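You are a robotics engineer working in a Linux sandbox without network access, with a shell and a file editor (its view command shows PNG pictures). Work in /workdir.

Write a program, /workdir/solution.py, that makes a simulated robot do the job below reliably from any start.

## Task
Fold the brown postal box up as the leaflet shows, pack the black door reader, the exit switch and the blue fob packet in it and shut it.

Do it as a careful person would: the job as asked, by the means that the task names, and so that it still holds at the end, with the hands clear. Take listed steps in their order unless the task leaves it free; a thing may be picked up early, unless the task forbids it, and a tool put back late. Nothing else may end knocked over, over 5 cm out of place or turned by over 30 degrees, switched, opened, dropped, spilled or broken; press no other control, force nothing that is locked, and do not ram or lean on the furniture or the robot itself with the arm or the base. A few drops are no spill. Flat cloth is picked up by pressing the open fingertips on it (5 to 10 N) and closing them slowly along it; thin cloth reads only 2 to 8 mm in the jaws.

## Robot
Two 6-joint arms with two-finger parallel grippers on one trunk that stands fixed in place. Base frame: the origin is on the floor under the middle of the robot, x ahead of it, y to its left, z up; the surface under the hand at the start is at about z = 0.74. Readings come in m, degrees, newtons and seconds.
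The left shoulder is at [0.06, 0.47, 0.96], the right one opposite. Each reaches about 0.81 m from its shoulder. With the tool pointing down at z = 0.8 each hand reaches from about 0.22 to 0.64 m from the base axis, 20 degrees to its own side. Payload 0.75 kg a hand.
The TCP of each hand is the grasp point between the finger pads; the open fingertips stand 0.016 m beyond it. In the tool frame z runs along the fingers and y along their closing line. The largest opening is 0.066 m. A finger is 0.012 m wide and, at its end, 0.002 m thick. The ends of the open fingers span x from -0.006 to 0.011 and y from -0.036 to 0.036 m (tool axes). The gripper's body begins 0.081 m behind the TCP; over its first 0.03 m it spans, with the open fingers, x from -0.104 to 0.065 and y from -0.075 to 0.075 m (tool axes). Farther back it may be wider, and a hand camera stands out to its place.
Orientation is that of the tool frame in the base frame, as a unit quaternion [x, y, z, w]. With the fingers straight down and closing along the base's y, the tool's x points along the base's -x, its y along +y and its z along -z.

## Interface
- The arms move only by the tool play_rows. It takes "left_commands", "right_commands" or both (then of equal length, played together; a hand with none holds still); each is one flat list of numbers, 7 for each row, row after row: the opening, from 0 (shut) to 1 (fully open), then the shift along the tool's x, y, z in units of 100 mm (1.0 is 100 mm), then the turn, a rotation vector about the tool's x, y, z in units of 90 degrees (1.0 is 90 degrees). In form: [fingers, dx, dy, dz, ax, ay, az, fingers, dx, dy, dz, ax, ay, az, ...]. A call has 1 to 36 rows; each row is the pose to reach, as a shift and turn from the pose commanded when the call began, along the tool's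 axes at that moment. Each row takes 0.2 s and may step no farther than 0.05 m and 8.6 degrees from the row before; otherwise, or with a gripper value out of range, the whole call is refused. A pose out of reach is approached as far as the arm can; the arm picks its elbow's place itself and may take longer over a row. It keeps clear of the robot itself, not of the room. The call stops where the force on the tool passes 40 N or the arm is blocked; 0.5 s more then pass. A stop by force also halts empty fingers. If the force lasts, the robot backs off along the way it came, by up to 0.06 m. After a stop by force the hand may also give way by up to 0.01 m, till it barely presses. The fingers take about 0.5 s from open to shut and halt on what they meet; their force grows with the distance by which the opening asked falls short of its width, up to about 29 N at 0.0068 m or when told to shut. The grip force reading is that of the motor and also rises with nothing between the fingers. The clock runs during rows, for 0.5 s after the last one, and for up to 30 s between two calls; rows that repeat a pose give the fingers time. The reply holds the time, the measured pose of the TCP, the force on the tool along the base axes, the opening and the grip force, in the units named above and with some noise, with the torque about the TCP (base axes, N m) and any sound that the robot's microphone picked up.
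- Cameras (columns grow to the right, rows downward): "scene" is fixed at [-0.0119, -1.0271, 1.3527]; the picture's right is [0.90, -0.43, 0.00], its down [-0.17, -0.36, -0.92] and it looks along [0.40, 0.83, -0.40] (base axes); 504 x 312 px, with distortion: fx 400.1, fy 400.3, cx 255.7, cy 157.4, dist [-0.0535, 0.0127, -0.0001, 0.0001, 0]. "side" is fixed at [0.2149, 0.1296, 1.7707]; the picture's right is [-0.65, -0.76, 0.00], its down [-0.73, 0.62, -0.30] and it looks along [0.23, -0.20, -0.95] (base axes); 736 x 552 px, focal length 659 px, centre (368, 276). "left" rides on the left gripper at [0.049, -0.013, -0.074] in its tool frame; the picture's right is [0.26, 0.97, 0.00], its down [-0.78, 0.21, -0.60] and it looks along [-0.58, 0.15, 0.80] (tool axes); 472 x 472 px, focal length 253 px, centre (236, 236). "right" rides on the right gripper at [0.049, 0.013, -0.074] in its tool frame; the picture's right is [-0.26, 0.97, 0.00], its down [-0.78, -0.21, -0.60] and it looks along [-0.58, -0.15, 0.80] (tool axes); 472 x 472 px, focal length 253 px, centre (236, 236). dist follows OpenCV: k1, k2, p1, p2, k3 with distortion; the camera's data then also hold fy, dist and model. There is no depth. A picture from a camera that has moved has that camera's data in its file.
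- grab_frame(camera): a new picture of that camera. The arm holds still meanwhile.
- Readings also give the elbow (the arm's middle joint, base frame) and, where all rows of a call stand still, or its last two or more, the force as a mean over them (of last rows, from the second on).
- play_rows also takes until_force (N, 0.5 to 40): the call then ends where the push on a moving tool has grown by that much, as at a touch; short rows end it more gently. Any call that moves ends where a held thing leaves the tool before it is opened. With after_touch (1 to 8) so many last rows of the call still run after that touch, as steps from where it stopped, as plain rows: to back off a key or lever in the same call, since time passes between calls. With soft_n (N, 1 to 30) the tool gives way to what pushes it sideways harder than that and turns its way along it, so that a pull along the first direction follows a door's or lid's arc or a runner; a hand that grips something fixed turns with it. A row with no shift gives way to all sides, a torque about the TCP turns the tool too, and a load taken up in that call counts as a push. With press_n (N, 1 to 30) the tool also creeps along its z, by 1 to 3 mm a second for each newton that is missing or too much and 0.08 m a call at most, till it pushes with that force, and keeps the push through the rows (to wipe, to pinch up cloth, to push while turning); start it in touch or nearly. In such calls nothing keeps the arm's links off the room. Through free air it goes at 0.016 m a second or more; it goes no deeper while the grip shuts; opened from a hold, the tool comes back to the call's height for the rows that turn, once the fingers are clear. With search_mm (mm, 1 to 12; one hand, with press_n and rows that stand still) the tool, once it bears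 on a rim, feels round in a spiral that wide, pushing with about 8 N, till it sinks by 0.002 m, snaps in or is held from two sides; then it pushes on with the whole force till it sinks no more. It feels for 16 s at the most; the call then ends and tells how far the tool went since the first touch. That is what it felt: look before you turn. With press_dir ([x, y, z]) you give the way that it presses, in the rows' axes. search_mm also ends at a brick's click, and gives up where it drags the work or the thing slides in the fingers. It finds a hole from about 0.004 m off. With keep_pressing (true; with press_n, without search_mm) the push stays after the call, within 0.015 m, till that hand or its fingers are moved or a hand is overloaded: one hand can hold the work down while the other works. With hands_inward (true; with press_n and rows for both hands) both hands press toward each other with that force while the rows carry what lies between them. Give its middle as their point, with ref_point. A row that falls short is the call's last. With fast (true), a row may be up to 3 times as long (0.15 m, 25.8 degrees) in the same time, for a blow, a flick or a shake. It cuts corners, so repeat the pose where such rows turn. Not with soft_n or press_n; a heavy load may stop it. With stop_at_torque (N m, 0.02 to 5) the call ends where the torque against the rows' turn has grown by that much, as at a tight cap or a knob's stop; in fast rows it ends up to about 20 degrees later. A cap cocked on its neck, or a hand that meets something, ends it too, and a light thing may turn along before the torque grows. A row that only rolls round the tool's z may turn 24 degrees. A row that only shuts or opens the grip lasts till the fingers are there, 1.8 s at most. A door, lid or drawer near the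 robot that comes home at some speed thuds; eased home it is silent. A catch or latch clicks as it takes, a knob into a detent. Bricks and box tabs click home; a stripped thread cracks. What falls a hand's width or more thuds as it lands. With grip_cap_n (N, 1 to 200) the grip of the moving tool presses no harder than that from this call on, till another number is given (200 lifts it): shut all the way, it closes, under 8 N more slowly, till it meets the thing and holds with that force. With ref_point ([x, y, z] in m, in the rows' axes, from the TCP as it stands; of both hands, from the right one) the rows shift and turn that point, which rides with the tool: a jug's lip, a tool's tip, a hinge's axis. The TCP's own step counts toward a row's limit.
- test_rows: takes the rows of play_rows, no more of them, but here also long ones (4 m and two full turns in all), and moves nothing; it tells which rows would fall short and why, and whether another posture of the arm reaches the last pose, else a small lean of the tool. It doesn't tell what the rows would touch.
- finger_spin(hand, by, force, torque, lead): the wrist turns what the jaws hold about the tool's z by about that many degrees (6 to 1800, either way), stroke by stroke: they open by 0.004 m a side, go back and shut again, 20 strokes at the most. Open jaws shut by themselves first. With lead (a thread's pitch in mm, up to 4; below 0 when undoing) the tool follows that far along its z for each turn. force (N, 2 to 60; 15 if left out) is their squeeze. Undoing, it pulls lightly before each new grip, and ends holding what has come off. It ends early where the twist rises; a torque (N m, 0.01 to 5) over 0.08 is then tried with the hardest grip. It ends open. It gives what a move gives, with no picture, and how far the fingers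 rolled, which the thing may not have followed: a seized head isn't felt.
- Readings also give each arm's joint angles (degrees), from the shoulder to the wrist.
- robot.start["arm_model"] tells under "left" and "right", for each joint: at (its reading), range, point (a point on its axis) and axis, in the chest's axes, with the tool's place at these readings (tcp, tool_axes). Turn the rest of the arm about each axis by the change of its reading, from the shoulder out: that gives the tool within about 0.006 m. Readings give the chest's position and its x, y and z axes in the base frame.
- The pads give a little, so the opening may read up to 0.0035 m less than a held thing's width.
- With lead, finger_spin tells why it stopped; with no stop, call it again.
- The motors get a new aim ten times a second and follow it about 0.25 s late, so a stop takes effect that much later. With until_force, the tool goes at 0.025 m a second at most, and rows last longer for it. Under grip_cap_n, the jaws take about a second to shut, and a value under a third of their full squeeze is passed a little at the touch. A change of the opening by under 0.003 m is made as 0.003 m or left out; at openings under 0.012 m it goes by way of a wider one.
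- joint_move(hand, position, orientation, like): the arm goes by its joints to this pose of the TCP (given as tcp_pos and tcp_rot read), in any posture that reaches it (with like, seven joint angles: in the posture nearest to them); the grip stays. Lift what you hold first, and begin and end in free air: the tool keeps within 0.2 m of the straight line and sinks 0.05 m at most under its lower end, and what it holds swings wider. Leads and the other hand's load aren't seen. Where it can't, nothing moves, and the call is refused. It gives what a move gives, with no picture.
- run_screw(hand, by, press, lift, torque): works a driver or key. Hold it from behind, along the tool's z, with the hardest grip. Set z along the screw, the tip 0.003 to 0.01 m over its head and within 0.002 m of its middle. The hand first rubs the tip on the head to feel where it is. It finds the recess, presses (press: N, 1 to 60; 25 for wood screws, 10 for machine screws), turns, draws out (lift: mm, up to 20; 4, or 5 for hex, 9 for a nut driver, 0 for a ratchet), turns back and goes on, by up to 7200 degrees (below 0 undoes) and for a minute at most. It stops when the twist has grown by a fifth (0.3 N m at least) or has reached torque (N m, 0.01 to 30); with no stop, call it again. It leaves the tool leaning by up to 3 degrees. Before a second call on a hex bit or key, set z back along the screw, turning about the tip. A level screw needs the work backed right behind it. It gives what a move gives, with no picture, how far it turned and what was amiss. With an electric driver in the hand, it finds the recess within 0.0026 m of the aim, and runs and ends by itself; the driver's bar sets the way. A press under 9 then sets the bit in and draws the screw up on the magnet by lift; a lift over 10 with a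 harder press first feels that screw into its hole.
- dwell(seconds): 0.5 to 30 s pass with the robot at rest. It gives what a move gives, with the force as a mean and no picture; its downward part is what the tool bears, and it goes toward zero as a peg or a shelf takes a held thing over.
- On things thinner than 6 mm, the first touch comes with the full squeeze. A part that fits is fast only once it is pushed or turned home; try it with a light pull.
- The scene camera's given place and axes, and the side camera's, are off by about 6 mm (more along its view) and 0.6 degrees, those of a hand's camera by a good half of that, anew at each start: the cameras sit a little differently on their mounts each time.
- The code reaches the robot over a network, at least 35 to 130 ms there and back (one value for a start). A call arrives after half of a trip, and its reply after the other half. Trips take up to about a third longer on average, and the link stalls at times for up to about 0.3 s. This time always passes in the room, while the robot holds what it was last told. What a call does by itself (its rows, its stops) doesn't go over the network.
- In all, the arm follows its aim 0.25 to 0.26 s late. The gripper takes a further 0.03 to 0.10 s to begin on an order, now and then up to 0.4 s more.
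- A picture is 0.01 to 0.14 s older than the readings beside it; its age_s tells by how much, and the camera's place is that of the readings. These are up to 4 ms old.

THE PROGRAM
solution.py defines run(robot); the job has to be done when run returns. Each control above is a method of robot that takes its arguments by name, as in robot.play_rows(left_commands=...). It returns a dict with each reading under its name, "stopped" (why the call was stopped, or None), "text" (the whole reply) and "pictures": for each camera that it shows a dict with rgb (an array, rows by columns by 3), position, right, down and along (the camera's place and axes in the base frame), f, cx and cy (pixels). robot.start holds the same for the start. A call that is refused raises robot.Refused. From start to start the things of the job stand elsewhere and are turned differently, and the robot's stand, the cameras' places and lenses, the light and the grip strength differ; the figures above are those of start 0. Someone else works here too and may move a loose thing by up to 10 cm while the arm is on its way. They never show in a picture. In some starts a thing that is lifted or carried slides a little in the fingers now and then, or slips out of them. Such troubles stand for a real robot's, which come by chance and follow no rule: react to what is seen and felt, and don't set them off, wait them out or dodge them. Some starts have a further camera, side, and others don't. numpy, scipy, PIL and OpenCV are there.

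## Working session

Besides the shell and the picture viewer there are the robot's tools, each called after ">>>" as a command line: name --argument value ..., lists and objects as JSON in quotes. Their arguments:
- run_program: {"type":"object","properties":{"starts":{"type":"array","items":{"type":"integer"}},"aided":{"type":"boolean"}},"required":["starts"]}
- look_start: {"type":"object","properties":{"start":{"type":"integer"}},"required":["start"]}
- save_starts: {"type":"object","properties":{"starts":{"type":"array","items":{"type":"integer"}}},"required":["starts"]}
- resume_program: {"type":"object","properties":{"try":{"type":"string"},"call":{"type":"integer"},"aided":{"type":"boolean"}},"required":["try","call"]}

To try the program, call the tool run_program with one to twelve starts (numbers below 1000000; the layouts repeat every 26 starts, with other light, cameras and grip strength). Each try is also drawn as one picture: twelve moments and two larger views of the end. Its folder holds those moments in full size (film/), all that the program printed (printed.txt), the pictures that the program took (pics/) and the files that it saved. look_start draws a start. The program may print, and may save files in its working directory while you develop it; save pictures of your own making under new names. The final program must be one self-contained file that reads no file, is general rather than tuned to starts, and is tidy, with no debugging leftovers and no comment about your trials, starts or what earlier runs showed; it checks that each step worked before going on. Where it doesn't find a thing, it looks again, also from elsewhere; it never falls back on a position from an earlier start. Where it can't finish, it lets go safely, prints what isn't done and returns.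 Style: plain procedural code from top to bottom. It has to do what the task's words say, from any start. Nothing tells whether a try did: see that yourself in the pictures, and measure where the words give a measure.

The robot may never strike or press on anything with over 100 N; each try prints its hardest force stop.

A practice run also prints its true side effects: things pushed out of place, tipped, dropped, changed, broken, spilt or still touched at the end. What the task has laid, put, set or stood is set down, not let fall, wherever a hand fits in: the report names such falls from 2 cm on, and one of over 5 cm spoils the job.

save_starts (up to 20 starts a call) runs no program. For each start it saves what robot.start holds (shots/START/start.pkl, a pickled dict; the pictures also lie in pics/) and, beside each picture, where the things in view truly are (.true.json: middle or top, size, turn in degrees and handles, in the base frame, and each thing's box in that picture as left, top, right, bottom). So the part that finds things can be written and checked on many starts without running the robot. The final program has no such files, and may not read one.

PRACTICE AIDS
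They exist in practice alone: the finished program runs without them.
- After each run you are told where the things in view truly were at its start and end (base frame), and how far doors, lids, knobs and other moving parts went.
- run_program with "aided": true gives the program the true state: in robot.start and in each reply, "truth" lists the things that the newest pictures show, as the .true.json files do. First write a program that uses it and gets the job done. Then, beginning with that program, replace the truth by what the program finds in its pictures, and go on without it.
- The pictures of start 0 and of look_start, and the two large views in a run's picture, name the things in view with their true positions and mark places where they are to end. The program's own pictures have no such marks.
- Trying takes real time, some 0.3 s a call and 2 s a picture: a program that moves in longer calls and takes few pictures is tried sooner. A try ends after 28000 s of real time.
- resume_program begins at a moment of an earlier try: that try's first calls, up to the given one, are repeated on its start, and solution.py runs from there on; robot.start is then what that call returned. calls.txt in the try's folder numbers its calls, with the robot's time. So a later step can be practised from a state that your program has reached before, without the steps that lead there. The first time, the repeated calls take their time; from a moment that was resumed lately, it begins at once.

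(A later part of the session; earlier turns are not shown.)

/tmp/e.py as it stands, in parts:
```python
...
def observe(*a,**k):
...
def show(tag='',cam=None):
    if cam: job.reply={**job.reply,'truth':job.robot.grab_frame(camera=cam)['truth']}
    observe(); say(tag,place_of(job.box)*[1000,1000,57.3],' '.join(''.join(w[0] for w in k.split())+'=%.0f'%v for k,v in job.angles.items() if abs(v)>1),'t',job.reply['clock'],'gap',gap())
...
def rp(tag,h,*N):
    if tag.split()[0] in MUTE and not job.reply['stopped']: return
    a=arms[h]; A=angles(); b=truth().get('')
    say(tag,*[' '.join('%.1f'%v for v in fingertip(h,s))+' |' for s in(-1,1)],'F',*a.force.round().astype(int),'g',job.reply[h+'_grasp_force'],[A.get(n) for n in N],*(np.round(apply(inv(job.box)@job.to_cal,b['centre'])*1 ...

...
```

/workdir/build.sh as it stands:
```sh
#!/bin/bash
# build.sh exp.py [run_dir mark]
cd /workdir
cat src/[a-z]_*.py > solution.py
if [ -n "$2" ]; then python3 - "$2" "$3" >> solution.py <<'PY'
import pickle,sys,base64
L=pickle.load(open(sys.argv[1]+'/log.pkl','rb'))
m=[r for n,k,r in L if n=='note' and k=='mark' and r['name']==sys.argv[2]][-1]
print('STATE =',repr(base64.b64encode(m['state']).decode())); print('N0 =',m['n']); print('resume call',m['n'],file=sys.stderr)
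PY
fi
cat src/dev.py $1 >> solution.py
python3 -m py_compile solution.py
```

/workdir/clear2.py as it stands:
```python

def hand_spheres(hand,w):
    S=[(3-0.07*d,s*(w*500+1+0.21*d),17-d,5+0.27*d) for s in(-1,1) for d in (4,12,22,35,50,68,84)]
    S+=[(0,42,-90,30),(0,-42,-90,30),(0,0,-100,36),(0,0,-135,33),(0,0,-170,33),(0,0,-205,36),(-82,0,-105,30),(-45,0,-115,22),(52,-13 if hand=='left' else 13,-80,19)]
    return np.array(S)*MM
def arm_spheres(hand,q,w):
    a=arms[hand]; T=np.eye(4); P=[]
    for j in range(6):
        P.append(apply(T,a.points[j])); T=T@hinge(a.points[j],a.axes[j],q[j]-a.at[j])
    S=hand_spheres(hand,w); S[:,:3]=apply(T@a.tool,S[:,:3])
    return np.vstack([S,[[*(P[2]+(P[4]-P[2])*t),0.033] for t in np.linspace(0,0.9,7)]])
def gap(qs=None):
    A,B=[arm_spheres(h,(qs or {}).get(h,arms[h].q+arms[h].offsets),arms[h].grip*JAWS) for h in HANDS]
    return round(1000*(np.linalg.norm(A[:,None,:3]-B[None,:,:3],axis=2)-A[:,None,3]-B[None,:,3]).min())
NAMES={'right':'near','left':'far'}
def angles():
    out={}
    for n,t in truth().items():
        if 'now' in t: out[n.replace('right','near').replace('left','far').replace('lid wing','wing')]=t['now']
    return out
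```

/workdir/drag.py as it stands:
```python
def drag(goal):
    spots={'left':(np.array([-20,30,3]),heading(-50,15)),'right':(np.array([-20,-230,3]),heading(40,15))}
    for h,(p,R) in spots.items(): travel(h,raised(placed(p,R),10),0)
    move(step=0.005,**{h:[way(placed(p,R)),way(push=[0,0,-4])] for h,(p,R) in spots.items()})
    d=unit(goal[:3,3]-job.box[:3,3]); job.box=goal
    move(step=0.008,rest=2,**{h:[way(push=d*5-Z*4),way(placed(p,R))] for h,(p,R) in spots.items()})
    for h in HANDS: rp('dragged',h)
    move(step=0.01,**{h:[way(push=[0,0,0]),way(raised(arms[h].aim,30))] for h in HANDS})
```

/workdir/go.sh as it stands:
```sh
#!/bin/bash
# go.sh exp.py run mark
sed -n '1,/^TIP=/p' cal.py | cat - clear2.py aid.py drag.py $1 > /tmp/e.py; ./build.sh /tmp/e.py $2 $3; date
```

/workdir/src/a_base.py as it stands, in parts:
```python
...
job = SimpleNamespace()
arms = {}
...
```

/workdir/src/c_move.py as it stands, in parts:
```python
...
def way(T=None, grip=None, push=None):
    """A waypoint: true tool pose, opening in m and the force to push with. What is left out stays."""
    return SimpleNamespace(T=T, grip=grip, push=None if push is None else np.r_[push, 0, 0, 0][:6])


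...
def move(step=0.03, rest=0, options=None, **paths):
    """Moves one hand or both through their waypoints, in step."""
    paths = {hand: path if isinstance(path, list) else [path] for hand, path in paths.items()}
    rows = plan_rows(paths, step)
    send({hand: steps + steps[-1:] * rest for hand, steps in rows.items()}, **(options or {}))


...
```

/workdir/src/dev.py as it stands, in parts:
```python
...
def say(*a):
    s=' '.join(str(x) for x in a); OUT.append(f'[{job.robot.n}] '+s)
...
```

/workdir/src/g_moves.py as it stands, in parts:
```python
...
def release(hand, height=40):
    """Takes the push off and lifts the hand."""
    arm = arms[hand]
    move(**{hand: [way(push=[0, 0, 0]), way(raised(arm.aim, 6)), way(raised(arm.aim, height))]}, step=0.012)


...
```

```bash
cd /workdir; cat $(ls -d runs/* | tail -1)/out.txt | cut -c1-200
```

```text
[71] swept -4.3 34.0 27.5 | 61.7 34.0 28.1 | F 3 0 5 g 0.1 [134.2] -4 2 1  
[72] firm 134 -5.4 34.0 24.6 | 60.6 33.4 25.2 | F 4 0 10 g 0.4 [138.3] -4 2 1 ('gap', 14) 
[74] firm 142 -7.0 34.2 22.8 | 59.0 33.3 23.2 | F 2 2 14 g 0.2 [142.4] -4 2 1 ('gap', 13) 
[76] firm 145 -7.9 34.2 21.6 | 58.1 33.4 21.8 | F 2 2 14 g 0.5 [145.5] -4 2 1 ('gap', 12) 
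[78] firm 148 -8.5 34.4 20.9 | 57.5 33.5 20.8 | F 3 1 14 g 0.2 [146.9] -4 2 1 ('gap', 12) 
[79] held -8.6 34.5 20.8 | 57.4 33.6 20.8 | F 1 1 14 g 0.2 [147.2] -4 2 1 ('gap', 12) 
[81]  [405.4 196.8   3.7] ns=14 fs=87 ffe=-13 fbe=-13 t 152.9 gap 73
[84] swept -57.1 36.0 25.9 | 8.9 36.7 26.1 | F -6 2 12 g 0.5 [138.5] 6 -2 1 ('gap', 14) 
[85] firm 138 -55.6 36.0 24.1 | 10.4 37.0 23.9 | F -4 1 13 g 0.2 [141.8] 6 -2 1 ('gap', 14) 
[87] firm 143 -54.5 36.0 23.2 | 11.5 37.5 23.0 | F -5 -3 14 g 0.3 [144.2] 6 -2 1 ('gap', 13) 
[89] firm 145 -53.7 36.0 22.1 | 12.3 37.2 22.0 | F -4 -1 13 g 0.6 [146.1] 6 -2 1 ('gap', 12) 
[91] firm 146 -53.5 36.1 21.8 | 12.5 37.3 21.7 | F -4 -2 12 g 0.4 [146.8] 6 -2 1 ('gap', 12) 
[92] held -53.5 36.1 21.8 | 12.5 37.3 21.7 | F -5 -1 13 g 0.1 [146.8] 6 -2 1 ('gap', 12) 
[94]  [412.  196.    1.2] ns=87 fs=87 nfe=-13 ffe=-13 nbe=-13 fbe=-13 t 177.4 gap 64
[94] MARK sides
[101] pinned [411.6 196.1   1.4] ns=87 fs=87 nfe=-13 ffe=-13 nbe=-13 fbe=-13 t 189.2 gap 308
[101] MARK lidpin
[110]  [411.5 196.2   1.4] ns=87 fs=85 nfe=-13 ffe=83 nbe=-13 fbe=-13 t 218.5 gap 238
[119]  [412.8 196.2   1.1] ns=86 fs=85 nfe=82 ffe=83 nbe=-13 fbe=-13 t 247.4 gap 236
[128]  [412.9 196.1   1.1] ns=87 fs=85 nfe=82 ffe=83 nbe=81 fbe=-13 t 276.5 gap 75
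[128] the left hand cannot reach [0.5 0.1 0.8]
[128] MARK ears
[143] inner wall [413.8 181.9   0.2] ns=87 fs=85 nfe=82 ffe=83 nbe=81 fbe=-13 iw=18 t 306.7 gap 192
[149] pinned [415.9 182.5   0.3] ns=87 fs=85 nfe=82 ffe=83 nbe=81 fbe=-13 iw=18 t 313.4 gap 51
[149] MARK basepin
[154] swept -5.3 6.6 89.6 | -4.6 72.6 90.2 | F -3 3 1 g 0.0 [78.8] 1 0 1 ('gap', 6) 
[160]  [416.8 183.1   0.2] ns=84 fs=84 nfe=82 ffe=83 nbe=81 fbe=-13 fw=45 wt=2 iw=20 t 337.4 gap 97
[160] MARK front
[164] upright -8.4 78.7 90.3 | -7.5 135.9 57.3 | F -2 2 1 g 0.0 [82.1, 4.9, 23.9] 0 0 1  
[165] curl 45 -7.9 61.1 83.9 | -7.0 118.3 50.9 | F -1 2 3 g 0.1 [90.6, 8.2, 29.8, 82.9, 90.7] 0 0 1  
[166] curl 67 -8.1 53.9 70.7 | -7.8 97.3 46.0 | F -2 4 4 g 0.1 [91.9, 16.4, 42.8, 82.6, 104.1] 0 0 1  
[167] curl 90 -8.6 43.2 57.5 | -8.4 83.8 34.0 | F -1 3 4 g 0.1 [92.0, 39.3, 45.4, 82.4, 104.6] 0 0 1  
[168] curl 112 -6.8 42.5 48.7 | -6.1 82.6 31.2 | F -8 10 20 g 2.4 [91.7, 32.8, 66.8, 82.5, 101.5] 0 -1 1  
[169] curl 135 -5.1 49.4 30.1 | -4.8 83.4 20.2 | F -3 6 8 g 3.7 [90.7, 37.4, 94.9, 84.4, 92.5] 1 -1 1  
[170] curl 157 -4.4 58.3 23.4 | -4.2 83.3 19.9 | F -4 7 11 g 10.2 [89.2, 41.3, 108.3, 85.7, 89.8] 1 -1 1  
[171] curl 180 -4.0 72.8 19.1 | -3.9 82.7 19.2 | F -7 8 13 g 19.3 [90.6, 53.1, 123.4, 87.5, 90.0] 1 -1 1  
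[172] pinched -4.0 74.2 18.6 | -3.9 82.1 18.7 | F -5 8 11 g 31.5 [90.6, 58.1, 121.2, 87.7, 90.0] 1 -1 1  
[173] MARK pinched
[174] open -5.2 61.0 14.3 | -4.8 91.1 14.4 | F -2 0 2 g 0.4 [89.0, 49.3, 111.2, 87.8, 89.5] 1 -1 1  
[176]  [417.8 182.2   0.1] ns=88 fs=87 nfe=85 ffe=85 nbe=81 fbe=-13 fw=52 wt=32 iw=69 t 364.0 gap 55
[176] MARK rolled
```

```bash
cd /workdir; cat > e25.py <<'E'
def main(robot):
    observe(); h='left'; N=('front wall','wall top','inner wall','far side','near side'); a=arms[h]
    a.aim,a.aim_q=a.pose,a.q.copy()
    for f in (12,18,24,30):
        move(left=way(grip=0,push=job.box[:3,:3]@[0,-4,-f]),rest=2,options=dict(grip_cap_n=14)); rp('down %d'%f,h,*N)
        if job.reply['stopped']: break
    move(left=way(grip=0),rest=3,options=dict(grip_cap_n=200)); rp('hard',h,*N)
    say(job.reply['text'][-300:])
    move(**{h: [way(push=[0, 0, 0]), way(grip=0.03), way()]}); rp('open',h,*N)
    release(h,70); show('','left')
E
./go.sh e25.py runs/037_start22 pinched
```

```text
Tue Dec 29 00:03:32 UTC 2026resume call 173
```

>>> resume_program --try "runs/037_start22" --call 173 --aided true

```text
start 22: the program ran to its end; ended at 373 s after 8 calls; force stops 0; side effects: kitbox is still touched; picture: runs/038_start22/film.png
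truly, at the start (base frame, m): brown postal box middle [0.45, 0.15, 0.741], turned -180.0 degrees; black door reader middle [0.512, -0.274, 0.757], turned -86.0 degrees; brown postal box inside top [0.45, 0.148, 0.743], turned -180.0 degrees; exit switch middle [0.427, -0.279, 0.757], turned -86.0 degrees; blue fob packet middle [0.344, -0.284, 0.756], turned -86.0 degrees; brown postal box lid flap middle [0.45, -0.153, 0.741], turned to 0.0 degrees (shut 90.0, open 0.0); order board middle [0.422, -0.279, 0.744], turned -86.0 degrees; brown postal box right back ear middle [0.335, 0.044, 0.741], turned to 0.0 degrees (shut 90.0, open 0.0); brown postal box right side middle [0.334, 0.15, 0.741], turned to 0.0 degrees (shut 90.0, open 0.0); brown postal box back wall middle [0.45, 0.044, 0.741], turned to -0.0 degrees (shut 90.0, open 0.0); brown postal box lid middle [0.45, -0.057, 0.741], turned to 0.0 degrees (shut 90.0, open 0.0); brown postal box right lid wing middle [0.345, -0.06, 0.741], turned to 0.0 degrees (shut 90.0, open 0.0); brown postal box right front ear middle [0.334, 0.257, 0.741], turned to -0.0 degrees (shut 90.0, open 0.0); brown postal box left lid wing middle [0.555, -0.06, 0.741], turned to 0.0 degrees (shut 90.0, open 0.0); brown postal box front wall middle [0.45, 0.255, 0.741], turned to -0.0 degrees (shut 90.0, open 0.0); brown postal box left back ear middle [0.565, 0.044, 0.741], turned to 0.0 degrees (shut 90.0, open 0.0)
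truly, at the end (base frame, m): brown postal box middle [0.41, 0.183, 0.741], turned -180.0 degrees; black door reader middle [0.512, -0.274, 0.757], turned -86.0 degrees; brown postal box inside top [0.41, 0.181, 0.743], turned -180.0 degrees; exit switch middle [0.427, -0.279, 0.757], turned -86.0 degrees; blue fob packet middle [0.344, -0.284, 0.756], turned -86.0 degrees; brown postal box back wall middle [0.41, 0.077, 0.742], turned to 0.0 degrees (shut 90.0, open 0.0); brown postal box inner wall middle [0.41, 0.273, 0.796], turned to 69.8 degrees (shut 90.0, open 0.0); brown postal box wall top middle [0.41, 0.294, 0.783], turned to 34.3 degrees (shut 90.0, open 0.0); brown postal box right back ear middle [0.344, 0.1, 0.767], turned to 81.0 degrees (shut 90.0, open 0.0); brown postal box front wall middle [0.41, 0.279, 0.761], turned to 52.1 degrees (shut 90.0, open 0.0); brown postal box left front ear middle [0.473, 0.263, 0.767], turned to 85.3 degrees (shut 90.0, open 0.0); brown postal box left back ear middle [0.509, 0.078, 0.765], turned to -13.0 degrees (shut 90.0, open 0.0); brown postal box right front ear middle [0.346, 0.263, 0.767], turned to 85.4 degrees (shut 90.0, open 0.0); brown postal box left side middle [0.503, 0.183, 0.766], turned to 87.3 degrees (shut 90.0, open 0.0); brown postal box right side middle [0.317, 0.182, 0.766], turned to 87.5 degrees (shut 90.0, open 0.0); brown postal box lid middle [0.411, -0.024, 0.742], turned to -0.0 degrees (shut 90.0, open 0.0)
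truly, parts that move: brown postal box lid flap turns from 90 (shut) to 0 (open) degrees: 0 at the start, 0 to 0.1 on the way, 0.1 at the end; brown postal box right back ear turns from 90 (shut) to 0 (open) degrees: 0 at the start, -28.1 to 138.7 on the way, 81 at the end; brown postal box right side turns from 90 (shut) to 0 (open) degrees: 0 at the start, 0 to 146.8 on the way, 87.5 at the end; brown postal box back wall turns from 90 (shut) to 0 (open) degrees: -0 at the start, -0 to 0.6 on the way, 0 at the end; brown postal box lid turns from 90 (shut) to 0 (open) degrees: 0 at the start, -0.1 to 0.1 on the way, -0 at the end; brown postal box right lid wing turns from 90 (shut) to 0 (open) degrees: 0 at the start, 0 to 0.1 on the way, 0.1 at the end; brown postal box right front ear turns from 90 (shut) to 0 (open) degrees: -0 at the start, -28.2 to 140.4 on the way, 85.4 at the end; brown postal box left lid wing turns from 90 (shut) to 0 (open) degrees: 0 at the start, 0 to 0 on the way, 0 at the end
```

```bash
cd /workdir; cat $(ls -d runs/* | tail -1)/out.txt | cut -c1-200
```

```text
[174] down 12 -4.7 74.8 18.3 | -4.6 83.2 18.4 | F 0 4 7 g 14.4 [90.5, 59.4, 120.0, 87.9, 87.9] 0 0 1  
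[175] down 18 -4.6 74.9 18.3 | -4.5 83.3 18.4 | F -2 6 16 g 14.8 [90.5, 60.0, 119.4, 87.9, 87.9] 0 0 1  
[176] down 24 -4.5 74.9 15.8 | -4.4 83.5 15.9 | F 1 4 18 g 15.5 [90.5, 60.5, 119.0, 87.9, 87.9] 0 0 1  
[177] down 30 -4.9 75.3 11.7 | -4.7 83.9 11.8 | F 3 2 18 g 15.1 [90.5, 60.7, 118.8, 88.0, 88.0] 0 0 1  
[178] hard -5.0 75.5 11.4 | -4.8 83.6 11.5 | F 4 3 20 g 33.5 [90.5, 60.7, 118.8, 88.0, 88.0] 0 0 1  
[178] rasp_force: 25.6
right_joint angles: [54.0, 63.1, 0.0, 53.0, 32.8, 29.2, -43.2]
right_elbow: [0.233, -0.2319, 1.0432]
left joints allow a turn about the tool's z of: [200.0, -140.0]
chest position: [-0.0004, -0.0002, 0.96]
chest axes: [[1.0, 0.0, 0.0005], [0.0, 1.0, 0.0002], [-0.0005, -0.0002, 1.0]]
[179] open -5.1 59.0 19.9 | -4.4 89.4 20.0 | F 0 -2 -1 g 0.9 [88.0, 49.3, 104.0, 87.9, 87.9] 0 0 1  
[181]  [417.8 182.1   0.2] ns=88 fs=87 nfe=85 ffe=85 nbe=81 fbe=-13 fw=52 wt=34 iw=70 t 373.1 gap 56
```

```bash
cd /workdir; ls; cat go.sh; wc -l src/*.py *.py
```

```text
__pycache__
aid.py
an1.py
an2.py
an3.py
an4.py
an5.py
an6.py
an7.py
an8.py
base.py
build.sh
cal.py
clear.py
clear2.py
dev.py
drag.py
e1.py
e10.py
e11.py
e12.py
e13.py
e14.py
e15.py
e16.py
e17.py
e18.py
e19.py
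e2.py
e20.py
e21.py
e22.py
e23.py
e24.py
e25.py
e3.py
e4.py
e5.py
e6.py
e7.py
e8.py
e9.py
fit0.py
go.sh
kin0.py
lib.py
mv0.py
pics
runs
shots
solution.py
span.py
src
start0
tr.py
vis.py
#!/bin/bash
# go.sh exp.py run mark
sed -n '1,/^TIP=/p' cal.py | cat - clear2.py aid.py drag.py $1 > /tmp/e.py; ./build.sh /tmp/e.py $2 $3; date
    81 src/a_base.py
    48 src/b_arm.py
   123 src/c_move.py
   123 src/d_see.py
    34 src/dev.py
    89 src/e_blank.py
    22 src/f_panels.py
   224 src/g_moves.py
    29 aid.py
    18 an1.py
    34 an2.py
    13 an3.py
    65 an4.py
    20 an5.py
    33 an6.py
    35 an7.py
    37 an8.py
    39 base.py
    38 cal.py
    30 clear.py
    20 clear2.py
    15 dev.py
     8 drag.py
    16 e1.py
    20 e10.py
    16 e11.py
    22 e12.py
     3 e13.py
     7 e14.py
    11 e15.py
     8 e16.py
    10 e17.py
    15 e18.py
    12 e19.py
    10 e2.py
     6 e20.py
     7 e21.py
     2 e22.py
    20 e23.py
    15 e24.py
    10 e25.py
    33 e3.py
    18 e4.py
    16 e5.py
    33 e6.py
    36 e7.py
    22 e8.py
    22 e9.py
    69 fit0.py
    29 kin0.py
    28 lib.py
    46 mv0.py
   835 solution.py
    58 span.py
    12 tr.py
    18 vis.py
  2663 total
```

```bash
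cd /workdir; cat src/a_base.py src/b_arm.py src/c_move.py
```

```text
from types import SimpleNamespace

import cv2
import numpy as np
from scipy.spatial.transform import Rotation

HANDS = ('left', 'right')
JOINTS = [0, 1, 3, 4, 5, 6]
DOWN = np.diag([-1.0, 1.0, -1.0])
MM = 0.001
TABLE = 0.74
CARD = 3 * MM
JAWS = 0.066

job = SimpleNamespace()
arms = {}


class Trouble(Exception):
    """A step of the job could not be done."""


# ---------------------------------------------------------------- geometry

def turn(vector):
    return cv2.Rodrigues(np.array(vector, float))[0]


def rotvec(R):
    return Rotation.from_matrix(R).as_rotvec()


def rot(axis, degrees):
    return turn(np.eye(3)['xyz'.index(axis)] * np.radians(degrees))


def frame(p=(0, 0, 0), R=np.eye(3)):
    T = np.eye(4)
    T[:3, :3], T[:3, 3] = R, p
    return T


def inv(T):
    return frame(-T[:3, :3].T @ T[:3, 3], T[:3, :3].T)


def apply(T, points):
    return np.asarray(points, float) @ T[:3, :3].T + T[:3, 3]


def nudge(twist):
    return frame(twist[:3], turn(twist[3:]))


def twist_of(T):
    return np.r_[T[:3, 3], rotvec(T[:3, :3])]


def hinge(point, axis, radians):
    R = turn(np.asarray(axis, float) * radians)
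    return frame(point - R @ point, R)


def blend(A, B, share):
    R = A[:3, :3] @ turn(share * rotvec(A[:3, :3].T @ B[:3, :3]))
    return frame(A[:3, 3] + share * (B[:3, 3] - A[:3, 3]), R)


def unit(v):
    v = np.asarray(v, float)
    return v / np.linalg.norm(v, axis=-1, keepdims=True)


def squared_up(R):
    u, _, v = np.linalg.svd(R)
    return u @ v


def cross(a, b):
    return a[..., [1, 2, 0]] * b[..., [2, 0, 1]] - a[..., [2, 0, 1]] * b[..., [1, 2, 0]]


# ---------------------------------------------------------------- arms

def set_up_arms(start):
    for hand in HANDS:
        model, chest = start['arm_model'][hand], np.array(start['chest position'])
        arms[hand] = SimpleNamespace(
            at=np.radians(model['at'])[JOINTS], limits=np.radians(model['range'])[JOINTS],
            points=np.array(model['point'])[JOINTS] + chest, axes=unit(np.array(model['axis'])[JOINTS]),
            tool=frame(model['tcp'] + chest, squared_up(np.transpose(model['tool_axes']))),
            offsets=np.zeros(6), mount=np.zeros(6), grip=start[hand + '_grip_width'] / JAWS, bias=np.zeros(6))
    take_readings(start)
    for arm in arms.values():
        aim_at_reading(arm)


def forward(arm, q):
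    """Tool pose and Jacobian at these joint angles."""
    T, points, axes = np.eye(4), np.empty((6, 3)), np.empty((6, 3))
    for j in range(6):
        points[j], axes[j] = apply(T, arm.points[j]), T[:3, :3] @ arm.axes[j]
        T = T @ hinge(arm.points[j], arm.axes[j], q[j] - arm.at[j])
    T = T @ arm.tool
    return T, np.vstack([cross(axes, T[:3, 3] - points).T, axes.T])


def solve(arm, T, q):
    """Joint angles near q that give the pose T, and the error that is left."""
    for _ in range(25):
        reached, J = forward(arm, q)
        error = np.r_[T[:3, 3] - reached[:3, 3], rotvec(T[:3, :3] @ reached[:3, :3].T)]
        if np.abs(error).max() < 2e-5:
            break
        step = np.linalg.solve(J.T @ J + 1e-6 * np.eye(6), J.T @ error)
        q = q + step * min(1, 0.4 / np.abs(step).max())
    return q, np.abs(error).max()


def take_readings(reply):
    job.reply = reply
    for hand, arm in arms.items():
        arm.read = frame(reply[hand + '_tcp_pos'], Rotation.from_quat(reply[hand + '_tcp_rot']).as_matrix())
        arm.q = np.radians(reply[hand + '_joint angles'])[JOINTS]
        reached, J = forward(arm, arm.q)
        arm.q[:3] += np.linalg.solve(J[:3, :3], arm.read[:3, 3] - reached[:3, 3])
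        arm.pose = forward(arm, arm.q + arm.offsets)[0]
        arm.width = reply[hand + '_grip_width']
        arm.force = np.array(reply[hand + '_wrist_force'])

DEADBAND = np.radians([0.33, 0.6, 0.35, 0.12, 0.12, 0.12])
STIFFNESS = np.array([62.0, 180.0, 220.0, 60.0, 100.0, 15.0])


def command_for(arm, q, push):
    """The joint command that brings a soft joint with friction to q while the tool pushes with a force."""
    moving = np.abs(q - arm.turned_at) > np.radians(0.08)
    arm.heading = np.where(moving, np.sign(q - arm.turned_at), arm.heading)
    arm.turned_at = np.where(moving, q, arm.turned_at)
    load = forward(arm, q)[1].T @ push / STIFFNESS if np.any(push) else 0
    return q + arm.bias + DEADBAND * arm.heading + load


def way(T=None, grip=None, push=None):
    """A waypoint: true tool pose, opening in m and the force to push with. What is left out stays."""
    return SimpleNamespace(T=T, grip=grip, push=None if push is None else np.r_[push, 0, 0, 0][:6])


def plan_rows(paths, step):
    rows = {hand: [] for hand in paths}
    for i in range(max(len(path) for path in paths.values())):
        legs, count = {}, 1
        for hand, path in paths.items():
            arm, goal = arms[hand], path[min(i, len(path) - 1)]
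            legs[hand] = [(arm.aim, arm.aim if goal.T is None else goal.T),
                          (arm.grip, arm.grip if goal.grip is None else goal.grip / JAWS),
                          (arm.push, arm.push if goal.push is None else np.array(goal.push, float))]
            change = twist_of(inv(arm.aim) @ legs[hand][0][1])
            count = max(count, np.linalg.norm(change[:3]) / step,
                        np.degrees(np.linalg.norm(change[3:])) / min(6, step * 600),
                        np.linalg.norm(arm.push - legs[hand][2][1]) / 3)
        count = int(np.ceil(count - 1e-6))
        for hand, (poses, grips, pushes) in legs.items():
            arm = arms[hand]
            for share in np.arange(1, count + 1) / count:
                arm.aim = blend(*poses, share)
                arm.grip = grips[0] + share * (grips[1] - grips[0])
                arm.push = pushes[0] + share * (pushes[1] - pushes[0])
                q, error = solve(arm, arm.aim, arm.aim_q + arm.offsets)
                if error > 1e-3:
                    raise Trouble(f'the {hand} hand cannot reach {arm.aim[:3, 3].round(3)}')
                arm.aim_q = q - arm.offsets
                rows[hand].append((forward(arm, command_for(arm, arm.aim_q, arm.push))[0], arm.grip))
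    return rows


def send(rows, **options):
    """Plays rows of (commanded pose, opening), split so that they keep within the limits of a call."""
    fine = {hand: [] for hand in rows}
    last = {hand: arms[hand].sent for hand in rows}
    for i in range(len(next(iter(rows.values())))):
        changes = [twist_of(inv(last[hand]) @ rows[hand][i][0]) for hand in rows]
        count = 1 + int(max(max(np.linalg.norm(c[:3]) / 0.045, np.linalg.norm(c[3:]) / 0.135) for c in changes))
        for hand in rows:
            T, grip = rows[hand][i]
            fine[hand] += [(blend(last[hand], T, (k + 1) / count), grip) for k in range(count)]
            last[hand] = T
    while next(iter(fine.values())):
        count = min(36, len(next(iter(fine.values()))))
        for hand in fine:
            turns = [np.linalg.norm(twist_of(inv(arms[hand].sent) @ T)[3:]) for T, _ in fine[hand][:count]]
            count = next((k for k, angle in enumerate(turns) if angle > 2), count)
        commands = {}
        for hand in fine:
            flat, back = [], inv(arms[hand].sent)
            for T, grip in fine[hand][:count]:
                change = twist_of(back @ T)
                flat += [np.clip(grip, 0, 1), *change[:3] * 10, *change[3:] / (np.pi / 2)]
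            commands[hand + '_commands'] = [float(v) for v in flat]
            arms[hand].sent, fine[hand] = T, fine[hand][count:]
        take_readings(job.robot.play_rows(**commands, **options))
        if job.reply['stopped']:
            for hand in rows:
                aim_at_reading(arms[hand])
            return


def aim_at_reading(arm):
    arm.sent, arm.aim, arm.aim_q, arm.turned_at = arm.read, arm.pose, arm.q.copy(), arm.q.copy()
    arm.heading, arm.push = np.zeros(6), np.zeros(6)


def move(step=0.03, rest=0, options=None, **paths):
    """Moves one hand or both through their waypoints, in step."""
    paths = {hand: path if isinstance(path, list) else [path] for hand, path in paths.items()}
    rows = plan_rows(paths, step)
    send({hand: steps + steps[-1:] * rest for hand, steps in rows.items()}, **(options or {}))


def miss(hand):
    arm = arms[hand]
    return np.r_[arm.aim[:3, 3] - arm.pose[:3, 3], rotvec(arm.aim[:3, :3] @ arm.pose[:3, :3].T)]


def learn(hand, gain=0.7, free=()):
    """Takes the hand's miss into its joint bias, except along the directions left free."""
    arm, error = arms[hand], miss(hand)
    for direction in free:
        error[:3] -= unit(direction) * (error[:3] @ unit(direction))
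    J = forward(arm, arm.q + arm.offsets)[1]
    change = np.linalg.solve(J.T @ J + 1e-5 * np.eye(6), J.T @ error)
    arm.bias = np.clip(arm.bias + gain * change, -0.1, 0.1)
    arm.heading = np.where(np.abs(change) > np.radians(0.1), np.sign(change), arm.heading)
    return np.linalg.norm(error[:3]) + 0.03 * np.linalg.norm(error[3:])


def settle(*hands, within=1.3 * MM, tries=4, free=()):
    """Corrects the command until the hands stand where they are meant to."""
    for _ in range(tries):
        off = []
        for hand in hands:
            arm = arms[hand]
            before = arm.bias, arm.heading
            if learn(hand, free=free) > within:
                off.append(hand)
            else:
                arm.bias, arm.heading = before
        if not off:
            return True
        move(**{hand: way() for hand in off})
    return False
```

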